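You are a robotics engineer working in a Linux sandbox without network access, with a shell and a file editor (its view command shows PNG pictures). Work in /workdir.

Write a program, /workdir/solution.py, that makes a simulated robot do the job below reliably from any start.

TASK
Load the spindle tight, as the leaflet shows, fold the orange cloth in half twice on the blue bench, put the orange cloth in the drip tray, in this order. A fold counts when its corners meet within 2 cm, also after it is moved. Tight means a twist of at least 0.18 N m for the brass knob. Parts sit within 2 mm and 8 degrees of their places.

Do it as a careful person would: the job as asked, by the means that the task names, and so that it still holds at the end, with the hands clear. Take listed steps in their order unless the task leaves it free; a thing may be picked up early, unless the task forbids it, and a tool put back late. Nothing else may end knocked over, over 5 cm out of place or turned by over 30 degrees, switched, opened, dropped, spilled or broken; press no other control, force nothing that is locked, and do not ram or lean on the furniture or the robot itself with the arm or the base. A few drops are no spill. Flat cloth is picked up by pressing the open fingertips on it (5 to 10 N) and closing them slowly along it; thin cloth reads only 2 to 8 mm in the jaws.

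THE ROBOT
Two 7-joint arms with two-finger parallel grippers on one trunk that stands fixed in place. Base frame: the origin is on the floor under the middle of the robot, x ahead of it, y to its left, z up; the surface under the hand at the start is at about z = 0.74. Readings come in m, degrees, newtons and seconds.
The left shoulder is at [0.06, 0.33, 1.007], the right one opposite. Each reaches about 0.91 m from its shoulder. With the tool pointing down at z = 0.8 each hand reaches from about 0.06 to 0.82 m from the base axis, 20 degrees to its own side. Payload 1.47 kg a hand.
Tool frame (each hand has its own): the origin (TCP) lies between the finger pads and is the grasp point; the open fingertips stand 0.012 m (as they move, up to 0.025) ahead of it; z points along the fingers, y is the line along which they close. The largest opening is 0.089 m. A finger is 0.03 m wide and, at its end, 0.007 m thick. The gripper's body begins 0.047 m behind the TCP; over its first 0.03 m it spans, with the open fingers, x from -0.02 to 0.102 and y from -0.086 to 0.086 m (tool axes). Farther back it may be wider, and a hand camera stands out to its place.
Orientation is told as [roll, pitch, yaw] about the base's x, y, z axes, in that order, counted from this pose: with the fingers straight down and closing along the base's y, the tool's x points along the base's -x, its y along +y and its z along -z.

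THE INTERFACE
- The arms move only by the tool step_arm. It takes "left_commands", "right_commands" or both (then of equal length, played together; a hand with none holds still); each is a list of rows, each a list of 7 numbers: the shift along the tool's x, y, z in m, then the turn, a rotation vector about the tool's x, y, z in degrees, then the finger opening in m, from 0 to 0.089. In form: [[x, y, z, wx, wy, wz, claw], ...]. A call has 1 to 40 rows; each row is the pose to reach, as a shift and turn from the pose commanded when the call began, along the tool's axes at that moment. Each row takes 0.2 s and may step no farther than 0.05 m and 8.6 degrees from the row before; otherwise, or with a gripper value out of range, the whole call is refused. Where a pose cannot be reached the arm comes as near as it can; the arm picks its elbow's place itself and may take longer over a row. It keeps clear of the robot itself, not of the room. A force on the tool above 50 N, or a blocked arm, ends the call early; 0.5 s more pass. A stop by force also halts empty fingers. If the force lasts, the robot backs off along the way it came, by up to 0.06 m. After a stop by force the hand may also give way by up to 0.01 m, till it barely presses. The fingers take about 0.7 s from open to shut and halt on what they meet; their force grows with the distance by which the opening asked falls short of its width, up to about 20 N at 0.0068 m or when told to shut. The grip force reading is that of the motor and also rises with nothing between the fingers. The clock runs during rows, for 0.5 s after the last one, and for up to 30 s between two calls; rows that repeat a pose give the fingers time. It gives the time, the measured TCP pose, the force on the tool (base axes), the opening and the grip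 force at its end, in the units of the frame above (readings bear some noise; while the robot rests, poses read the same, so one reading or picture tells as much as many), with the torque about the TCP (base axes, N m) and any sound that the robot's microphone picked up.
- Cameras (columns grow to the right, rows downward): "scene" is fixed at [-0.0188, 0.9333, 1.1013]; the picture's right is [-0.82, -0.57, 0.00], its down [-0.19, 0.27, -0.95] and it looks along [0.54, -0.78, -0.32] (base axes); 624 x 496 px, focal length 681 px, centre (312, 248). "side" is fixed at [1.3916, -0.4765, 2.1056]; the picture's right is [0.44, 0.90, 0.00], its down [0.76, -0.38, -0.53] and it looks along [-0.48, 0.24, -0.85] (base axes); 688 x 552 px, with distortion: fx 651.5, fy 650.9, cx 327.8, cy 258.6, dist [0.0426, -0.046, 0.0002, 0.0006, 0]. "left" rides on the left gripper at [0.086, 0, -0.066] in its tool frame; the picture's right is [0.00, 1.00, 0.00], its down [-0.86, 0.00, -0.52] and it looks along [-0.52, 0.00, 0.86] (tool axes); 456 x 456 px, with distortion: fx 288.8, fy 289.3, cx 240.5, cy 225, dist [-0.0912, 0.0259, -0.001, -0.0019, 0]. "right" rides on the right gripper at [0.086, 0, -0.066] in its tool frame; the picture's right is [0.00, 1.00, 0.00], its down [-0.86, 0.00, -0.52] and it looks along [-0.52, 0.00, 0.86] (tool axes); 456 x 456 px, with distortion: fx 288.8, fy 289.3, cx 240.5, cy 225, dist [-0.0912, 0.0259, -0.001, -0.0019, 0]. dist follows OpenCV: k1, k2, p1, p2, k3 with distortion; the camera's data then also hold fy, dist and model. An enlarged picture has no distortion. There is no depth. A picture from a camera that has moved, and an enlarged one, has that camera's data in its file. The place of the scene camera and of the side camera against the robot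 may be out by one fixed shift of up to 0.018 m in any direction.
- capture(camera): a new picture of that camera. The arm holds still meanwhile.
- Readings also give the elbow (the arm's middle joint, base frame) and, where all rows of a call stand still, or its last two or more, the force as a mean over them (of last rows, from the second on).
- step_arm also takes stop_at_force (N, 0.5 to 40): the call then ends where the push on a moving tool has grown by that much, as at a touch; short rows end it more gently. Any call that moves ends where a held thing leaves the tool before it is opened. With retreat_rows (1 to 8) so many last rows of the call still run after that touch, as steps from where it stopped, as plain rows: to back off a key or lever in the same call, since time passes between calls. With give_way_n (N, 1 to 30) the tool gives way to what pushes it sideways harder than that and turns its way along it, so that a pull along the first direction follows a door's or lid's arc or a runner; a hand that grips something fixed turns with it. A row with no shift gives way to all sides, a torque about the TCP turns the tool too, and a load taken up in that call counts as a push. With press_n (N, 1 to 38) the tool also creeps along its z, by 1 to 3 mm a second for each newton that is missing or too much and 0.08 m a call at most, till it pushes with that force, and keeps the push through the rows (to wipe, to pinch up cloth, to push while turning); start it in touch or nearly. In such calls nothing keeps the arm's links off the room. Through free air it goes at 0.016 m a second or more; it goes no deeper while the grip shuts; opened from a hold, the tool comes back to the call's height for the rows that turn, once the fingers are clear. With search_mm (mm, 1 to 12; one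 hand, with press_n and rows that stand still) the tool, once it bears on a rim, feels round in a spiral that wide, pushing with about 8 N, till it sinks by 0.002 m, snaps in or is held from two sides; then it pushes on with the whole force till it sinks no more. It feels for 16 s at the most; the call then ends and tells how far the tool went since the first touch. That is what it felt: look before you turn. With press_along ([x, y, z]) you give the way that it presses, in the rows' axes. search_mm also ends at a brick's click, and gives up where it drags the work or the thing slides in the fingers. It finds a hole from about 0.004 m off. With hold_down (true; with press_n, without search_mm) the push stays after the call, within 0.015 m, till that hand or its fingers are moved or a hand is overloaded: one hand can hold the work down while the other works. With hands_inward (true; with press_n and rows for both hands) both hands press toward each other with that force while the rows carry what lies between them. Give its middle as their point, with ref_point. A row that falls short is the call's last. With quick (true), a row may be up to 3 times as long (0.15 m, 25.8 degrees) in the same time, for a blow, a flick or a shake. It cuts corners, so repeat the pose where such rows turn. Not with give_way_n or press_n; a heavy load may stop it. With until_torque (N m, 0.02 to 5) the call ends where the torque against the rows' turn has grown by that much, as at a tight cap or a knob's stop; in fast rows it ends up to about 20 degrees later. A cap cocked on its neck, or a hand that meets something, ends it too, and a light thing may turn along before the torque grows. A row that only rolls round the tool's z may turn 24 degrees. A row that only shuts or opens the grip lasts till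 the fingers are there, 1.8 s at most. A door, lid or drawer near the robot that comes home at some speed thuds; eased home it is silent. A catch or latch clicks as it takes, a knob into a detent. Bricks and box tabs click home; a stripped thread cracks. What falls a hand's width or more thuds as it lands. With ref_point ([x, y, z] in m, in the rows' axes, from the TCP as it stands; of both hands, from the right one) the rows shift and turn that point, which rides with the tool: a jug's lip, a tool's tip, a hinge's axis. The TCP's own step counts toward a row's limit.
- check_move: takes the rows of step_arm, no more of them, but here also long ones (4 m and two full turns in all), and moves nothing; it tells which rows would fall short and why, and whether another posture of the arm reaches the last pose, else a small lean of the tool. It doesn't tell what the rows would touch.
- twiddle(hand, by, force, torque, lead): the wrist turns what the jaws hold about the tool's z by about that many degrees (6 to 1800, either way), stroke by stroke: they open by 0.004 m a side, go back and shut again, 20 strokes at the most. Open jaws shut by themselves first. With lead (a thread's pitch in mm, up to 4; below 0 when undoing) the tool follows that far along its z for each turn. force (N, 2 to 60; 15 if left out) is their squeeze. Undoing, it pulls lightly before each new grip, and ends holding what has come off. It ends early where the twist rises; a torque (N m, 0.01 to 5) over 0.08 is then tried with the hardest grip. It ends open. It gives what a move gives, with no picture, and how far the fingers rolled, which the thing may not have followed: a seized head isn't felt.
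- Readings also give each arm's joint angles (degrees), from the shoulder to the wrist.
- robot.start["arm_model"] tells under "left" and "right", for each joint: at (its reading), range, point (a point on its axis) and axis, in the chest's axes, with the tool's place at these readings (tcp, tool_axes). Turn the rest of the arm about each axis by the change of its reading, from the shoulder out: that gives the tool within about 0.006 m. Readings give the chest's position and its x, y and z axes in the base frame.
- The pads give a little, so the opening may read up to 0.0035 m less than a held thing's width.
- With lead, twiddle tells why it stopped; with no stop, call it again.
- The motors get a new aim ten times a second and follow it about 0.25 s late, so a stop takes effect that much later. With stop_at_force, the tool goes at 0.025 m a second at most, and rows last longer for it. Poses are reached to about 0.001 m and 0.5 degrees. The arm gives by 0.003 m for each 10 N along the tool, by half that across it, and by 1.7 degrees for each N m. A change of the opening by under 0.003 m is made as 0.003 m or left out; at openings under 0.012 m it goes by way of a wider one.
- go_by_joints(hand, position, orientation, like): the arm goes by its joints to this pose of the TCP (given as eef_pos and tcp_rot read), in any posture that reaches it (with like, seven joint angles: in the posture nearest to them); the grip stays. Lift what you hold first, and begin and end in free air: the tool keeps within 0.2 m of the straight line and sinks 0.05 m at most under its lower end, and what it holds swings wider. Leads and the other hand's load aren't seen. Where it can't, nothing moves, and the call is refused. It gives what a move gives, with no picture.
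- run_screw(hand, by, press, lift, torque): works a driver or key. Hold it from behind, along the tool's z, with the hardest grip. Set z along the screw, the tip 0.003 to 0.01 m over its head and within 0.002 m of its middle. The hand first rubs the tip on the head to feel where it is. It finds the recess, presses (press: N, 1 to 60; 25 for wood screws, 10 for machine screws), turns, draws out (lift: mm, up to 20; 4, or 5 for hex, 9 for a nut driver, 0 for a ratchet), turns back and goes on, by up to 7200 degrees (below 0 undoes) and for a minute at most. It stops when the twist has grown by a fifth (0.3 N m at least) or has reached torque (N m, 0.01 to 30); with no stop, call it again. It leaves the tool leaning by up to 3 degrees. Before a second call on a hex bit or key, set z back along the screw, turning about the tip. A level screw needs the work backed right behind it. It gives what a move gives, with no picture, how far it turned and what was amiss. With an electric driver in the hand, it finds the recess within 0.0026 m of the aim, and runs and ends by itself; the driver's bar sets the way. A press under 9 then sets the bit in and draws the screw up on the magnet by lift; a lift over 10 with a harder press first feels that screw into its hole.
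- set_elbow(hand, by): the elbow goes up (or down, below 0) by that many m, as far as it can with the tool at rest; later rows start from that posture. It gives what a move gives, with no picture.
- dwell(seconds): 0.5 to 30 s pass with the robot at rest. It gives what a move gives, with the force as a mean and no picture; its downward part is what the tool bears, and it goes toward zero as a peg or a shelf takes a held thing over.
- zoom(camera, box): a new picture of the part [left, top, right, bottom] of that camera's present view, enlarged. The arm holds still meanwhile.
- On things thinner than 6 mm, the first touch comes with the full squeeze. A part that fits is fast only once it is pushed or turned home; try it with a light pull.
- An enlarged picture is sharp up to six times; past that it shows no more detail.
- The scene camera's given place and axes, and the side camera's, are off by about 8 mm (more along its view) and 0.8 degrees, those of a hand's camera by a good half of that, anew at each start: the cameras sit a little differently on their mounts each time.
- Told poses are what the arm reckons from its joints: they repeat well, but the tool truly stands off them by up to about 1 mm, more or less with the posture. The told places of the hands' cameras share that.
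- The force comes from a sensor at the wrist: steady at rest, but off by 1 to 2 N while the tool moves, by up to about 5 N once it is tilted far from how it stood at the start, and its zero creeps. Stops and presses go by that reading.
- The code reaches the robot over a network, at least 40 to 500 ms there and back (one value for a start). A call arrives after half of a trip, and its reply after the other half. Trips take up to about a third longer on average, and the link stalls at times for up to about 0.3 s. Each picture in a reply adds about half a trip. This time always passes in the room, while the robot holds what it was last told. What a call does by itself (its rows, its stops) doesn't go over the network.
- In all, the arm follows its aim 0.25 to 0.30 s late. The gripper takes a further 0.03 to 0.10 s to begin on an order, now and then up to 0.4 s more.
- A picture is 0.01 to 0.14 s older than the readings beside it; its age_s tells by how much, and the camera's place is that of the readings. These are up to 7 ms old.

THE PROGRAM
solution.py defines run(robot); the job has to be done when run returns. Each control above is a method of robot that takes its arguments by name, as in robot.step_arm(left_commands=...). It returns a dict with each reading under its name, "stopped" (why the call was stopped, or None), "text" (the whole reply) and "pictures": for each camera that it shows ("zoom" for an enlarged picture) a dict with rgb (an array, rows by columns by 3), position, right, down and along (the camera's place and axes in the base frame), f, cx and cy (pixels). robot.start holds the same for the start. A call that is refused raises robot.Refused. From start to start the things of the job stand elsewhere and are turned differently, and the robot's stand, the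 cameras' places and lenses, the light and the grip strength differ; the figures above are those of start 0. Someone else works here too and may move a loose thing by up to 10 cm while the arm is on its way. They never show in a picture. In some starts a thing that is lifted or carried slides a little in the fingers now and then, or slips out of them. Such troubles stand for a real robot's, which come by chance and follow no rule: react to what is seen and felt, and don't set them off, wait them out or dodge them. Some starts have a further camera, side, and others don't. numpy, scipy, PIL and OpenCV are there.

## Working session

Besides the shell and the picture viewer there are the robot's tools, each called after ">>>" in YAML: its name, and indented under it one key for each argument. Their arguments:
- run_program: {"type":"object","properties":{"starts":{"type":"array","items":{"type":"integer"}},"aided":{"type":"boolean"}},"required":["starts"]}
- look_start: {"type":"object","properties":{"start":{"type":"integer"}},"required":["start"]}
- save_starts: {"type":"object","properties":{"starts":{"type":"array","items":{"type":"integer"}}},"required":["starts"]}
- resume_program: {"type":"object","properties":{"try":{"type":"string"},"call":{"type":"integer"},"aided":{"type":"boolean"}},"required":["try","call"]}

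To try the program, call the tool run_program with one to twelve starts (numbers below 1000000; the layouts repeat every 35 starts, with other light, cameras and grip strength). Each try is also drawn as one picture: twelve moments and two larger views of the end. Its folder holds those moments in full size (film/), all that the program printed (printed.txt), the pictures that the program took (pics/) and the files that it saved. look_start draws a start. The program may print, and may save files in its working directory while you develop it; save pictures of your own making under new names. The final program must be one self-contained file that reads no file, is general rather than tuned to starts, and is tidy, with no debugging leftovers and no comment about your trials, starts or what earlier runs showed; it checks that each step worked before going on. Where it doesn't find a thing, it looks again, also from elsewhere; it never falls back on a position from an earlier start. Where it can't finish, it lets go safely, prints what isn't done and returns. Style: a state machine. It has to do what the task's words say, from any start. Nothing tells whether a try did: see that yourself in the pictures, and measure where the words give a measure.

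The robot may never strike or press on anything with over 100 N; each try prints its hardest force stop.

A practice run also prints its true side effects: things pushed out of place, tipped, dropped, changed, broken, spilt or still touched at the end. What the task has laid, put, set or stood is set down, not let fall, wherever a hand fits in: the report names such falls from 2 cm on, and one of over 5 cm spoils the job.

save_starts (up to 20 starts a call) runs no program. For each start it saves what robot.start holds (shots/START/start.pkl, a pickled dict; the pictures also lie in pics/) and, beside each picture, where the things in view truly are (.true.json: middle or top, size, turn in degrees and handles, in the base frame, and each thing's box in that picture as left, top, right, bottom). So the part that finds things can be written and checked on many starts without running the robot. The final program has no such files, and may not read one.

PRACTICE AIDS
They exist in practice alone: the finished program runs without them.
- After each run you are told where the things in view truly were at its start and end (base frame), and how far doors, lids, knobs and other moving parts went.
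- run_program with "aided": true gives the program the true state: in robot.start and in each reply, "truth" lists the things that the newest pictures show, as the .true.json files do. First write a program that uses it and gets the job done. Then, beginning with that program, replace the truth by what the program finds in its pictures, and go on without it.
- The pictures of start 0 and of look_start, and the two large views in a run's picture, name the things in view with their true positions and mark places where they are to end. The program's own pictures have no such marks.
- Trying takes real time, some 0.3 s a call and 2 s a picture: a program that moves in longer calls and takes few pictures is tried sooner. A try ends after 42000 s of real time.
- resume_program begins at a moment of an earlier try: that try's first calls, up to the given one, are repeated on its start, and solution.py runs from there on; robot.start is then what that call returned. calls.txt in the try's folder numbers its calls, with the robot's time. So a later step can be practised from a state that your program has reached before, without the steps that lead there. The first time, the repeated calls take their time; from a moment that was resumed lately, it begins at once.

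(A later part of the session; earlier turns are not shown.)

>>> run_program:
  starts: [600,603,606,609,612,615,618,621,624,627,630,633]
  aided: false

```text
start 600: the program ran to its end; ended at 626 s after 299 calls; force stops 0; side effects: none; picture: runs/134_start600/film.png
truly, at the start (base frame, m): dipping spindle middle [0.577, 0.258, 0.795], turned 7.0 degrees; white spacer middle [0.473, 0.278, 0.747], turned 150.0 degrees; large stator middle [0.429, 0.468, 0.75], turned 31.0 degrees; white spacer middle [0.363, 0.306, 0.747], turned -1.0 degrees; medium stator middle [0.432, 0.383, 0.748], turned 133.0 degrees; white spacer middle [0.358, 0.399, 0.747], turned -119.0 degrees; small stator middle [0.408, 0.241, 0.747], turned -174.0 degrees; brass knob middle [0.492, 0.223, 0.751], turned 26.0 degrees; orange cloth middle [0.503, 0.008, 0.741], its own corners [[0.334, 0.128, 0.741], [0.379, -0.158, 0.741], [0.673, -0.112, 0.741], [0.626, 0.168, 0.741]], 100% lying open; blue bench top [0.6, 0.05, 0.74], turned -90.0 degrees; drip tray top [0.492, -0.326, 0.744], turned -83.0 degrees; leaflet middle [0.758, 0.317, 0.873], turned -94.0 degrees; drip tray middle [0.492, -0.326, 0.75], turned -83.0 degrees
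truly, at the end (base frame, m): dipping spindle middle [0.578, 0.266, 0.795], turned 13.0 degrees; white spacer middle [0.577, 0.266, 0.755], turned 155.0 degrees; large stator middle [0.577, 0.266, 0.772], turned 35.0 degrees; white spacer middle [0.577, 0.266, 0.789], turned 1.0 degrees; medium stator middle [0.577, 0.266, 0.804], turned 140.0 degrees; white spacer middle [0.577, 0.266, 0.82], turned -21.0 degrees; small stator middle [0.578, 0.266, 0.834], turned -175.0 degrees; brass knob middle [0.577, 0.266, 0.853], turned -145.0 degrees; orange cloth middle [0.499, -0.332, 0.747], its own corners [[0.561, -0.253, 0.748], [0.561, -0.254, 0.746], [0.564, -0.262, 0.745], [0.558, -0.258, 0.75]], 26% lying open; blue bench top [0.6, 0.05, 0.74], turned -90.0 degrees; drip tray top [0.492, -0.326, 0.744], turned -83.0 degrees; drip tray middle [0.492, -0.326, 0.75], turned -83.0 degrees
fetch: the spacer is not where it was
The spindle is loaded tight and the folded cloth lies in the drip tray.

start 603: the program ran to its end; ended at 852 s after 443 calls; force stops 0; side effects: none; picture: runs/134_start603/film.png
truly, at the start (base frame, m): dipping spindle middle [0.332, 0.375, 0.795], turned 40.0 degrees; white spacer middle [0.312, 0.056, 0.747], turned 179.0 degrees; large stator middle [0.479, 0.334, 0.75], turned 15.0 degrees; white spacer middle [0.423, 0.069, 0.747], turned -41.0 degrees; medium stator middle [0.641, 0.197, 0.748], turned -47.0 degrees; white spacer middle [0.544, 0.111, 0.747], turned -31.0 degrees; small stator middle [0.48, 0.135, 0.747], turned 135.0 degrees; brass knob middle [0.33, 0.218, 0.751], turned 125.0 degrees; orange cloth middle [0.509, -0.127, 0.741], its own corners [[0.345, 0.0, 0.741], [0.377,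 -0.287, 0.741], [0.673, -0.254, 0.741], [0.638, 0.028, 0.741]], 100% lying open; blue bench top [0.6, -0.1, 0.74], turned -90.0 degrees; drip tray top [0.459, -0.42, 0.744], turned -95.0 degrees; drip tray middle [0.459, -0.42, 0.75], turned -95.0 degrees; leaflet middle [0.814, 0.193, 0.873], turned -94.0 degrees
truly, at the end (base frame, m): dipping spindle middle [0.334, 0.383, 0.795], turned 44.0 degrees; white spacer middle [0.335, 0.384, 0.755], turned -179.0 degrees; large stator middle [0.334, 0.384, 0.772], turned 21.0 degrees; white spacer middle [0.335, 0.383, 0.789], turned -42.0 degrees; medium stator middle [0.335, 0.383, 0.804], turned -52.0 degrees; white spacer middle [0.335, 0.383, 0.82], turned 57.0 degrees; small stator middle [0.335, 0.383, 0.834], turned 136.0 degrees; brass knob middle [0.334, 0.383, 0.853], turned -97.0 degrees; orange cloth middle [0.463, -0.413, 0.748], its own corners [[0.539, -0.348, 0.748], [0.536, -0.348, 0.747], [0.538, -0.354, 0.745], [0.536, -0.35, 0.75]], 26% lying open; blue bench top [0.6, -0.1, 0.74], turned -90.0 degrees; drip tray top [0.459, -0.42, 0.744], turned -95.0 degrees; drip tray middle [0.459, -0.42, 0.75], turned -95.0 degrees
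thread: stopped in row 8 (left hand): the held thing left the tool; the commanded pose is now the measured one
thread: stopped in row 8 (left hand): the held thing left the tool; the commanded pose is now the measured one
thread: stopped in row 15 (left hand): the held thing left the tool; the commanded pose is now the measured one
lift_off: stopped in row 6 (left hand): the held thing left the tool; the commanded pose is now the measured one
The spindle is loaded tight and the folded cloth lies in the drip tray.

start 606: the program ran to its end; ended at 600 s after 283 calls; force stops 0; side effects: none; picture: runs/134_start606/film.png
truly, at the start (base frame, m): dipping spindle middle [0.517, 0.211, 0.795], turned 124.0 degrees; white spacer middle [0.46, 0.307, 0.747], turned 82.0 degrees; large stator middle [0.31, 0.28, 0.75], turned 117.0 degrees; white spacer middle [0.359, 0.399, 0.747], turned 93.0 degrees; medium stator middle [0.396, 0.331, 0.748], turned -55.0 degrees; white spacer middle [0.454, 0.437, 0.747], turned -81.0 degrees; small stator middle [0.605, 0.322, 0.747], turned 100.0 degrees; brass knob middle [0.516, 0.327, 0.751], turned 42.0 degrees; orange cloth middle [0.496, -0.024, 0.741], its own corners [[0.36, 0.133, 0.741], [0.336, -0.155, 0.741], [0.632, -0.181, 0.741], [0.653, 0.103, 0.741]], 100% lying open; blue bench top [0.6, 0.0, 0.74], turned -90.0 degrees; drip tray top [0.557, -0.386, 0.744], turned -60.0 degrees; drip tray middle [0.557, -0.386, 0.75], turned -60.0 degrees; leaflet middle [0.768, 0.266, 0.873], turned -89.0 degrees
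truly, at the end (base frame, m): dipping spindle middle [0.528, 0.215, 0.795], turned 121.0 degrees; white spacer middle [0.527, 0.215, 0.755], turned 65.0 degrees; large stator middle [0.527, 0.216, 0.772], turned 115.0 degrees; white spacer middle [0.528, 0.215, 0.82], turned 92.0 degrees; medium stator middle [0.528, 0.215, 0.804], turned -58.0 degrees; white spacer middle [0.527, 0.215, 0.789], turned -83.0 degrees; small stator middle [0.528, 0.215, 0.834], turned 99.0 degrees; brass knob middle [0.528, 0.215, 0.853], turned -27.0 degrees; orange cloth middle [0.562, -0.392, 0.747], its own corners [[0.588, -0.296, 0.748], [0.588, -0.296, 0.746], [0.595, -0.303, 0.745], [0.586, -0.301, 0.75]], 27% lying open; blue bench top [0.6, 0.0, 0.74], turned -90.0 degrees; drip tray top [0.557, -0.386, 0.744], turned -60.0 degrees; drip tray middle [0.557, -0.386, 0.75], turned -60.0 degrees
The spindle is loaded tight and the folded cloth lies in the drip tray.

start 609: the program ran to its end; ended at 672 s after 321 calls; force stops 0; side effects: none; picture: runs/134_start609/film.png
truly, at the start (base frame, m): dipping spindle middle [0.687, 0.16, 0.795], turned 4.0 degrees; white spacer middle [0.595, 0.435, 0.747], turned 8.0 degrees; large stator middle [0.479, 0.262, 0.75], turned 66.0 degrees; white spacer middle [0.413, 0.431, 0.747], turned 104.0 degrees; medium stator middle [0.531, 0.487, 0.748], turned -76.0 degrees; white spacer middle [0.415, 0.18, 0.747], turned -119.0 degrees; small stator middle [0.515, 0.144, 0.747], turned -37.0 degrees; brass knob middle [0.6, 0.196, 0.751], turned 2.0 degrees; orange cloth middle [0.545, -0.091, 0.741], its own corners [[0.395, 0.052, 0.741], [0.398, -0.237, 0.741], [0.695, -0.234, 0.741], [0.69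, 0.049, 0.741]], 100% lying open; blue bench top [0.65, -0.05, 0.74], turned -90.0 degrees; drip tray top [0.53, -0.412, 0.744], turned -91.0 degrees
truly, at the end (base frame, m): dipping spindle middle [0.689, 0.163, 0.795], turned 5.0 degrees; white spacer middle [0.689, 0.163, 0.789], turned 9.0 degrees; large stator middle [0.689, 0.163, 0.772], turned 68.0 degrees; white spacer middle [0.689, 0.163, 0.82], turned 44.0 degrees; medium stator middle [0.689, 0.163, 0.804], turned -74.0 degrees; white spacer middle [0.689, 0.163, 0.755], turned -47.0 degrees; small stator middle [0.688, 0.163, 0.834], turned -36.0 degrees; brass knob middle [0.689, 0.163, 0.853], turned -116.0 degrees; orange cloth middle [0.534, -0.407, 0.747], its own corners [[0.603, -0.334, 0.747], [0.599, -0.335, 0.746], [0.604, -0.345, 0.745], [0.601, -0.339, 0.75]], 27% lying open; blue bench top [0.65, -0.05, 0.74], turned -90.0 degrees; drip tray top [0.53, -0.412, 0.744], turned -91.0 degrees; drip tray middle [0.53, -0.412, 0.75], turned -91.0 degrees
thread: stopped in row 1 (left hand): the held thing left the tool; the commanded pose is now the measured one
thread: stopped in row 11 (left hand): the held thing left the tool; the commanded pose is now the measured one
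The spindle is loaded tight and the folded cloth lies in the drip tray.

start 612: the program ran to its end; ended at 784 s after 357 calls; force stops 0; side effects: none; picture: runs/134_start612/film.png
truly, at the start (base frame, m): dipping spindle middle [0.519, 0.294, 0.795], turned -88.0 degrees; white spacer middle [0.462, 0.075, 0.747], turned -61.0 degrees; large stator middle [0.433, 0.187, 0.75], turned 111.0 degrees; white spacer middle [0.454, 0.12, 0.747], turned -148.0 degrees; medium stator middle [0.579, 0.168, 0.748], turned 136.0 degrees; white spacer middle [0.569, 0.079, 0.747], turned 19.0 degrees; small stator middle [0.368, 0.433, 0.747], turned -110.0 degrees; brass knob middle [0.64, 0.362, 0.751], turned 78.0 degrees; orange cloth middle [0.551, -0.1, 0.741], its own corners [[0.393, 0.035, 0.741], [0.412, -0.254, 0.741], [0.709, -0.234, 0.741], [0.688, 0.049, 0.741]], 100% lying open; blue bench top [0.65, -0.1, 0.74], turned -90.0 degrees; drip tray top [0.479, -0.386, 0.744], turned -85.0 degrees; drip tray middle [0.479, -0.386, 0.75], turned -85.0 degrees
truly, at the end (base frame, m): dipping spindle middle [0.519, 0.297, 0.795], turned -88.0 degrees; white spacer middle [0.519, 0.296, 0.82], turned -62.0 degrees; large stator middle [0.519, 0.296, 0.772], turned 103.0 degrees; white spacer middle [0.519, 0.296, 0.755], turned -137.0 degrees; medium stator middle [0.519, 0.296, 0.804], turned 62.0 degrees; white spacer middle [0.518, 0.297, 0.789], turned 18.0 degrees; small stator middle [0.519, 0.296, 0.834], turned -110.0 degrees; brass knob middle [0.519, 0.297, 0.853], turned -130.0 degrees; orange cloth middle [0.479, -0.394, 0.747], its own corners [[0.544, -0.317, 0.748], [0.542, -0.319, 0.747], [0.547, -0.327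, 0.745], [0.541, -0.321, 0.75]], 26% lying open; blue bench top [0.65, -0.1, 0.74], turned -90.0 degrees; drip tray top [0.479, -0.386, 0.744], turned -85.0 degrees; drip tray middle [0.479, -0.386, 0.75], turned -85.0 degrees
lift_off: stopped in row 6 (left hand): the held thing left the tool; the commanded pose is now the measured one
fetch: the medium stator is not where it was
lift_off: stopped in row 7 (left hand): the held thing left the tool; the commanded pose is now the measured one
The spindle is loaded tight and the folded cloth lies in the drip tray.

start 615: the program ran to its end; ended at 627 s after 298 calls; force stops 0; side effects: none; picture: runs/134_start615/film.png
truly, at the start (base frame, m): dipping spindle middle [0.682, 0.153, 0.795], turned -80.0 degrees; white spacer middle [0.337, 0.172, 0.747], turned -120.0 degrees; large stator middle [0.591, 0.235, 0.75], turned 23.0 degrees; white spacer middle [0.541, 0.46, 0.747], turned 130.0 degrees; medium stator middle [0.485, 0.159, 0.748], turned -96.0 degrees; white spacer middle [0.401, 0.308, 0.747], turned 27.0 degrees; small stator middle [0.488, 0.284, 0.747], turned 22.0 degrees; brass knob middle [0.416, 0.426, 0.751], turned -52.0 degrees; orange cloth middle [0.504, -0.062, 0.741], its own corners [[0.331, 0.053, 0.741], [0.385, -0.231, 0.741], [0.677, -0.176, 0.741], [0.622, 0.102, 0.741]], 100% lying open; blue bench top [0.65, -0.05, 0.74], turned -90.0 degrees; drip tray top [0.613, -0.353, 0.744], turned -77.0 degrees
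truly, at the end (base frame, m): dipping spindle middle [0.686, 0.156, 0.795], turned -79.0 degrees; white spacer middle [0.686, 0.155, 0.82], turned -120.0 degrees; large stator middle [0.686, 0.156, 0.772], turned 25.0 degrees; white spacer middle [0.686, 0.155, 0.789], turned -142.0 degrees; medium stator middle [0.686, 0.155, 0.804], turned -96.0 degrees; white spacer middle [0.686, 0.156, 0.755], turned 108.0 degrees; small stator middle [0.686, 0.155, 0.834], turned 18.0 degrees; brass knob middle [0.686, 0.156, 0.853], turned 111.0 degrees; orange cloth middle [0.613, -0.355, 0.748], its own corners [[0.663, -0.268, 0.748], [0.659, -0.27, 0.746], [0.664, -0.276, 0.745], [0.661, -0.272, 0.75]], 26% lying open; blue bench top [0.65, -0.05, 0.74], turned -90.0 degrees; drip tray top [0.613, -0.353, 0.744], turned -77.0 degrees; drip tray middle [0.613, -0.353, 0.75], turned -77.0 degrees
fetch: the spacer is not where it was
The spindle is loaded tight and the folded cloth lies in the drip tray.

start 618: the program ran to its end; ended at 614 s after 294 calls; force stops 0; side effects: none; picture: runs/134_start618/film.png
truly, at the start (base frame, m): dipping spindle middle [0.645, 0.112, 0.795], turned 99.0 degrees; white spacer middle [0.386, 0.349, 0.747], turned 74.0 degrees; large stator middle [0.577, 0.354, 0.75], turned 148.0 degrees; white spacer middle [0.498, 0.267, 0.747], turned 19.0 degrees; medium stator middle [0.423, 0.247, 0.748], turned -44.0 degrees; white spacer middle [0.669, 0.215, 0.747], turned -99.0 degrees; small stator middle [0.563, 0.24, 0.747], turned 79.0 degrees; brass knob middle [0.47, 0.158, 0.751], turned 51.0 degrees; orange cloth middle [0.584, -0.124, 0.741], its own corners [[0.427, 0.012, 0.741], [0.444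, -0.277, 0.741], [0.741, -0.259, 0.741], [0.722, 0.024, 0.741]], 100% lying open; blue bench top [0.7, -0.1, 0.74], turned -90.0 degrees; drip tray top [0.632, -0.451, 0.744], turned -78.0 degrees
truly, at the end (base frame, m): dipping spindle middle [0.652, 0.112, 0.795], turned 100.0 degrees; white spacer middle [0.652, 0.112, 0.82], turned 74.0 degrees; large stator middle [0.651, 0.113, 0.772], turned 148.0 degrees; white spacer middle [0.652, 0.112, 0.789], turned 19.0 degrees; medium stator middle [0.651, 0.112, 0.804], turned -43.0 degrees; white spacer middle [0.652, 0.113, 0.755], turned -98.0 degrees; small stator middle [0.652, 0.112, 0.834], turned 80.0 degrees; brass knob middle [0.652, 0.112, 0.853], turned -30.0 degrees; orange cloth middle [0.629, -0.449, 0.747], its own corners [[0.68, -0.363, 0.748], [0.677, -0.364, 0.746], [0.682, -0.37, 0.745], [0.678, -0.366, 0.75]], 26% lying open; blue bench top [0.7, -0.1, 0.74], turned -90.0 degrees; drip tray top [0.632, -0.451, 0.744], turned -78.0 degrees; drip tray middle [0.632, -0.451, 0.75], turned -78.0 degrees
fetch: the knob is not where it was
The spindle is loaded tight and the folded cloth lies in the drip tray.

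start 621: the program ran to its end; ended at 622 s after 300 calls; force stops 0; side effects: none; picture: runs/134_start621/film.png
truly, at the start (base frame, m): dipping spindle middle [0.593, 0.109, 0.795], turned -146.0 degrees; white spacer middle [0.559, 0.201, 0.747], turned 96.0 degrees; large stator middle [0.471, 0.25, 0.75], turned -134.0 degrees; white spacer middle [0.48, 0.145, 0.747], turned -62.0 degrees; medium stator middle [0.63, 0.276, 0.748], turned -77.0 degrees; white spacer middle [0.401, 0.242, 0.747], turned 39.0 degrees; small stator middle [0.402, 0.151, 0.747], turned 98.0 degrees; brass knob middle [0.351, 0.421, 0.751], turned -159.0 degrees; orange cloth middle [0.502, -0.145, 0.741], its own corners [[0.347, -0.007, 0.741], [0.36, -0.296, 0.741], [0.658, -0.282, 0.741], [0.641, 0.001, 0.741]], 100% lying open; blue bench top [0.6, -0.1, 0.74], turned -90.0 degrees; drip tray top [0.414, -0.419, 0.744], turned -97.0 degrees; drip tray middle [0.414, -0.419, 0.75], turned -97.0 degrees
truly, at the end (base frame, m): dipping spindle middle [0.594, 0.111, 0.795], turned -142.0 degrees; white spacer middle [0.594, 0.112, 0.755], turned 97.0 degrees; large stator middle [0.595, 0.112, 0.772], turned -135.0 degrees; white spacer middle [0.594, 0.111, 0.789], turned -62.0 degrees; medium stator middle [0.594, 0.111, 0.804], turned -79.0 degrees; white spacer middle [0.595, 0.111, 0.82], turned 40.0 degrees; small stator middle [0.595, 0.111, 0.834], turned 87.0 degrees; brass knob middle [0.594, 0.111, 0.853], turned 153.0 degrees; orange cloth middle [0.416, -0.417, 0.748], its own corners [[0.494, -0.354, 0.748], [0.491, -0.353, 0.747], [0.493, -0.362, 0.745], [0.491, -0.357, 0.75]], 26% lying open; blue bench top [0.6, -0.1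, 0.74], turned -90.0 degrees; drip tray top [0.414, -0.419, 0.744], turned -97.0 degrees; drip tray middle [0.414, -0.419, 0.75], turned -97.0 degrees
The spindle is loaded tight and the folded cloth lies in the drip tray.

start 624: the program ran to its end; ended at 591 s after 289 calls; force stops 0; side effects: none; picture: runs/134_start624/film.png
truly, at the start (base frame, m): dipping spindle middle [0.425, 0.301, 0.795], turned -131.0 degrees; white spacer middle [0.368, 0.214, 0.747], turned -71.0 degrees; large stator middle [0.633, 0.319, 0.75], turned 9.0 degrees; white spacer middle [0.33, 0.409, 0.747], turned 98.0 degrees; medium stator middle [0.537, 0.315, 0.748], turned 119.0 degrees; white spacer middle [0.431, 0.553, 0.747], turned -127.0 degrees; small stator middle [0.324, 0.322, 0.747], turned 92.0 degrees; brass knob middle [0.521, 0.22, 0.751], turned -66.0 degrees; orange cloth middle [0.511, -0.01, 0.741], its own corners [[0.336, 0.101, 0.741], [0.395, -0.182, 0.741], [0.687, -0.121, 0.741], [0.625, 0.156, 0.741]], 100% lying open; blue bench top [0.6, 0.0, 0.74], turned -90.0 degrees; drip tray top [0.518, -0.343, 0.744], turned -53.0 degrees; leaflet middle [0.816, 0.305, 0.873], turned -92.0 degrees
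truly, at the end (base frame, m): dipping spindle middle [0.428, 0.304, 0.795], turned -131.0 degrees; white spacer middle [0.428, 0.305, 0.755], turned -72.0 degrees; large stator middle [0.428, 0.304, 0.772], turned 9.0 degrees; white spacer middle [0.428, 0.304, 0.789], turned 77.0 degrees; medium stator middle [0.428, 0.305, 0.804], turned 89.0 degrees; white spacer middle [0.428, 0.304, 0.82], turned -122.0 degrees; small stator middle [0.428, 0.304, 0.834], turned 93.0 degrees; brass knob middle [0.428, 0.304, 0.853], turned 11.0 degrees; orange cloth middle [0.518, -0.347, 0.748], its own corners [[0.532, -0.248, 0.748], [0.529, -0.249, 0.747], [0.535, -0.253, 0.745], [0.531, -0.252, 0.75]], 26% lying open; blue bench top [0.6, 0.0, 0.74], turned -90.0 degrees; drip tray top [0.518, -0.343, 0.744], turned -53.0 degrees; drip tray middle [0.518, -0.343, 0.75], turned -53.0 degrees
The spindle is loaded tight and the folded cloth lies in the drip tray.

start 627: the program ran to its end; ended at 612 s after 301 calls; force stops 0; side effects: none; picture: runs/134_start627/film.png
truly, at the start (base frame, m): dipping spindle middle [0.373, 0.216, 0.795], turned 7.0 degrees; white spacer middle [0.304, 0.118, 0.747], turned -155.0 degrees; large stator middle [0.526, 0.44, 0.75], turned -35.0 degrees; white spacer middle [0.288, 0.338, 0.747], turned 34.0 degrees; medium stator middle [0.284, 0.259, 0.748], turned -158.0 degrees; white spacer middle [0.568, 0.188, 0.747], turned -165.0 degrees; small stator middle [0.451, 0.44, 0.747], turned 159.0 degrees; brass knob middle [0.438, 0.366, 0.751], turned 122.0 degrees; orange cloth middle [0.464, -0.065, 0.741], its own corners [[0.33, 0.093, 0.741], [0.302, -0.194, 0.741], [0.598, -0.223, 0.741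], [0.623, 0.06, 0.741]], 100% lying open; blue bench top [0.55, -0.05, 0.74], turned -90.0 degrees; drip tray top [0.406, -0.406, 0.744], turned -108.0 degrees; leaflet middle [0.75, 0.203, 0.873], turned -82.0 degrees
truly, at the end (base frame, m): dipping spindle middle [0.377, 0.22, 0.795], turned 13.0 degrees; white spacer middle [0.377, 0.22, 0.755], turned -152.0 degrees; large stator middle [0.377, 0.221, 0.772], turned -30.0 degrees; white spacer middle [0.377, 0.22, 0.789], turned 41.0 degrees; medium stator middle [0.377, 0.22, 0.804], turned -152.0 degrees; white spacer middle [0.377, 0.22, 0.82], turned -173.0 degrees; small stator middle [0.377, 0.22, 0.834], turned -162.0 degrees; brass knob middle [0.377, 0.22, 0.853], turned -15.0 degrees; orange cloth middle [0.407, -0.404, 0.747], its own corners [[0.496, -0.357, 0.748], [0.491, -0.356, 0.747], [0.492, -0.363, 0.745], [0.492, -0.359, 0.75]], 26% lying open; blue bench top [0.55, -0.05, 0.74], turned -90.0 degrees; drip tray top [0.406, -0.406, 0.744], turned -108.0 degrees; drip tray middle [0.406, -0.406, 0.75], turned -108.0 degrees
fetch: the small stator is not where it was
The spindle is loaded tight and the folded cloth lies in the drip tray.

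start 630: the program ran to its end; ended at 664 s after 307 calls; force stops 0; side effects: none; picture: runs/134_start630/film.png
truly, at the start (base frame, m): dipping spindle middle [0.558, 0.13, 0.795], turned -176.0 degrees; white spacer middle [0.641, 0.12, 0.747], turned -160.0 degrees; large stator middle [0.415, 0.253, 0.75], turned 59.0 degrees; white spacer middle [0.626, 0.206, 0.747], turned 55.0 degrees; medium stator middle [0.47, 0.134, 0.748], turned 82.0 degrees; white spacer middle [0.566, 0.404, 0.747], turned -103.0 degrees; small stator middle [0.426, 0.331, 0.747], turned -12.0 degrees; brass knob middle [0.355, 0.401, 0.751], turned -77.0 degrees; orange cloth middle [0.455, -0.135, 0.741], its own corners [[0.314, 0.017, 0.741], [0.299, -0.271, 0.741], [0.596, -0.287, 0.741], [0.608, -0.004, 0.741]], 100% lying open; blue bench top [0.6, -0.1, 0.74], turned -90.0 degrees; drip tray top [0.495, -0.453, 0.744], turned -82.0 degrees
truly, at the end (base frame, m): dipping spindle middle [0.563, 0.13, 0.795], turned -170.0 degrees; white spacer middle [0.563, 0.13, 0.755], turned -154.0 degrees; large stator middle [0.564, 0.13, 0.772], turned 65.0 degrees; white spacer middle [0.563, 0.13, 0.789], turned 162.0 degrees; medium stator middle [0.563, 0.13, 0.804], turned 83.0 degrees; white spacer middle [0.564, 0.13, 0.82], turned -105.0 degrees; small stator middle [0.563, 0.13, 0.834], turned -13.0 degrees; brass knob middle [0.563, 0.13, 0.853], turned 75.0 degrees; orange cloth middle [0.494, -0.455, 0.748], its own corners [[0.553, -0.374, 0.748], [0.55, -0.375, 0.747], [0.553, -0.38, 0.745], [0.551, -0.377, 0.75]], 26% lying open; blue bench top [0.6, -0.1, 0.74], turned -90.0 degrees; drip tray top [0.495, -0.453, 0.744], turned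 -82.0 degrees; drip tray middle [0.495, -0.453, 0.75], turned -82.0 degrees
fetch: the spacer is not where it was
The spindle is loaded tight and the folded cloth lies in the drip tray.

start 633: the program ran to its end; ended at 741 s after 397 calls; force stops 0; side effects: none; picture: runs/134_start633/film.png
truly, at the start (base frame, m): dipping spindle middle [0.623, 0.326, 0.795], turned 17.0 degrees; white spacer middle [0.523, 0.258, 0.747], turned 48.0 degrees; large stator middle [0.515, 0.104, 0.75], turned -142.0 degrees; white spacer middle [0.349, 0.195, 0.747], turned 46.0 degrees; medium stator middle [0.409, 0.251, 0.748], turned 1.0 degrees; white spacer middle [0.414, 0.085, 0.747], turned 76.0 degrees; small stator middle [0.57, 0.214, 0.747], turned 6.0 degrees; brass knob middle [0.467, 0.399, 0.751], turned 154.0 degrees; orange cloth middle [0.488, -0.132, 0.741], its own corners [[0.328, 0.0, 0.741], [0.351, -0.287, 0.741], [0.648, -0.264, 0.741], [0.622, 0.018, 0.741]], 100% lying open; blue bench top [0.6, -0.1, 0.74], turned -90.0 degrees; drip tray top [0.526, -0.445, 0.744], turned -99.0 degrees; leaflet middle [0.791, 0.192, 0.873], turned -90.0 degrees; drip tray middle [0.526, -0.445, 0.75], turned -99.0 degrees
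truly, at the end (base frame, m): dipping spindle middle [0.625, 0.328, 0.795], turned 16.0 degrees; white spacer middle [0.625, 0.329, 0.755], turned 146.0 degrees; large stator middle [0.625, 0.329, 0.772], turned -142.0 degrees; white spacer middle [0.625, 0.329, 0.789], turned 47.0 degrees; medium stator middle [0.625, 0.328, 0.804], turned 0.0 degrees; white spacer middle [0.625, 0.328, 0.82], turned 77.0 degrees; small stator middle [0.625, 0.329, 0.834], turned 9.0 degrees; brass knob middle [0.625, 0.328, 0.853], turned -92.0 degrees; orange cloth middle [0.523, -0.441, 0.748], its own corners [[0.602, -0.38, 0.748], [0.599, -0.379, 0.746], [0.601, -0.388, 0.745], [0.599, -0.383, 0.75]], 26% lying open; blue bench top [0.6, -0.1, 0.74], turned -90.0 degrees; drip tray top [0.526, -0.445, 0.744], turned -99.0 degrees; drip tray middle [0.526, -0.445, 0.75], turned -99.0 degrees
fetch: the spacer is not where it was
lift_off: stopped in row 5 (left hand): the held thing left the tool; the commanded pose is now the measured one
lift_off: stopped in row 6 (left hand): the held thing left the tool; the commanded pose is now the measured one
The spindle is loaded tight and the folded cloth lies in the drip tray.
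```

```bash
cd /workdir && md5sum solution.py runs/13[234]_*/solution.py | cut -c1-32 | sort | uniq -c; echo "slips: $(cat runs/13[234]_*/printed.txt | grep -c 'left the tool\|left the fingers') in $(grep -l 'left the tool\|left the fingers' runs/13[234]_*/printed.txt | wc -l) tries"; echo "not where it was: $(grep -l 'not where it was' runs/13[234]_*/printed.txt | wc -l) tries"; echo "other lines:"; cat runs/13[234]_*/printed.txt | grep -v 'left the tool\|left the fingers\|not where it was' | sort | uniq -c
```

```text
     37 6b8e02aa21357dc1bcc3f982100dd7c4
slips: 25 in 11 tries
not where it was: 14 tries
other lines:
     36 The spindle is loaded tight and the folded cloth lies in the drip tray.
```

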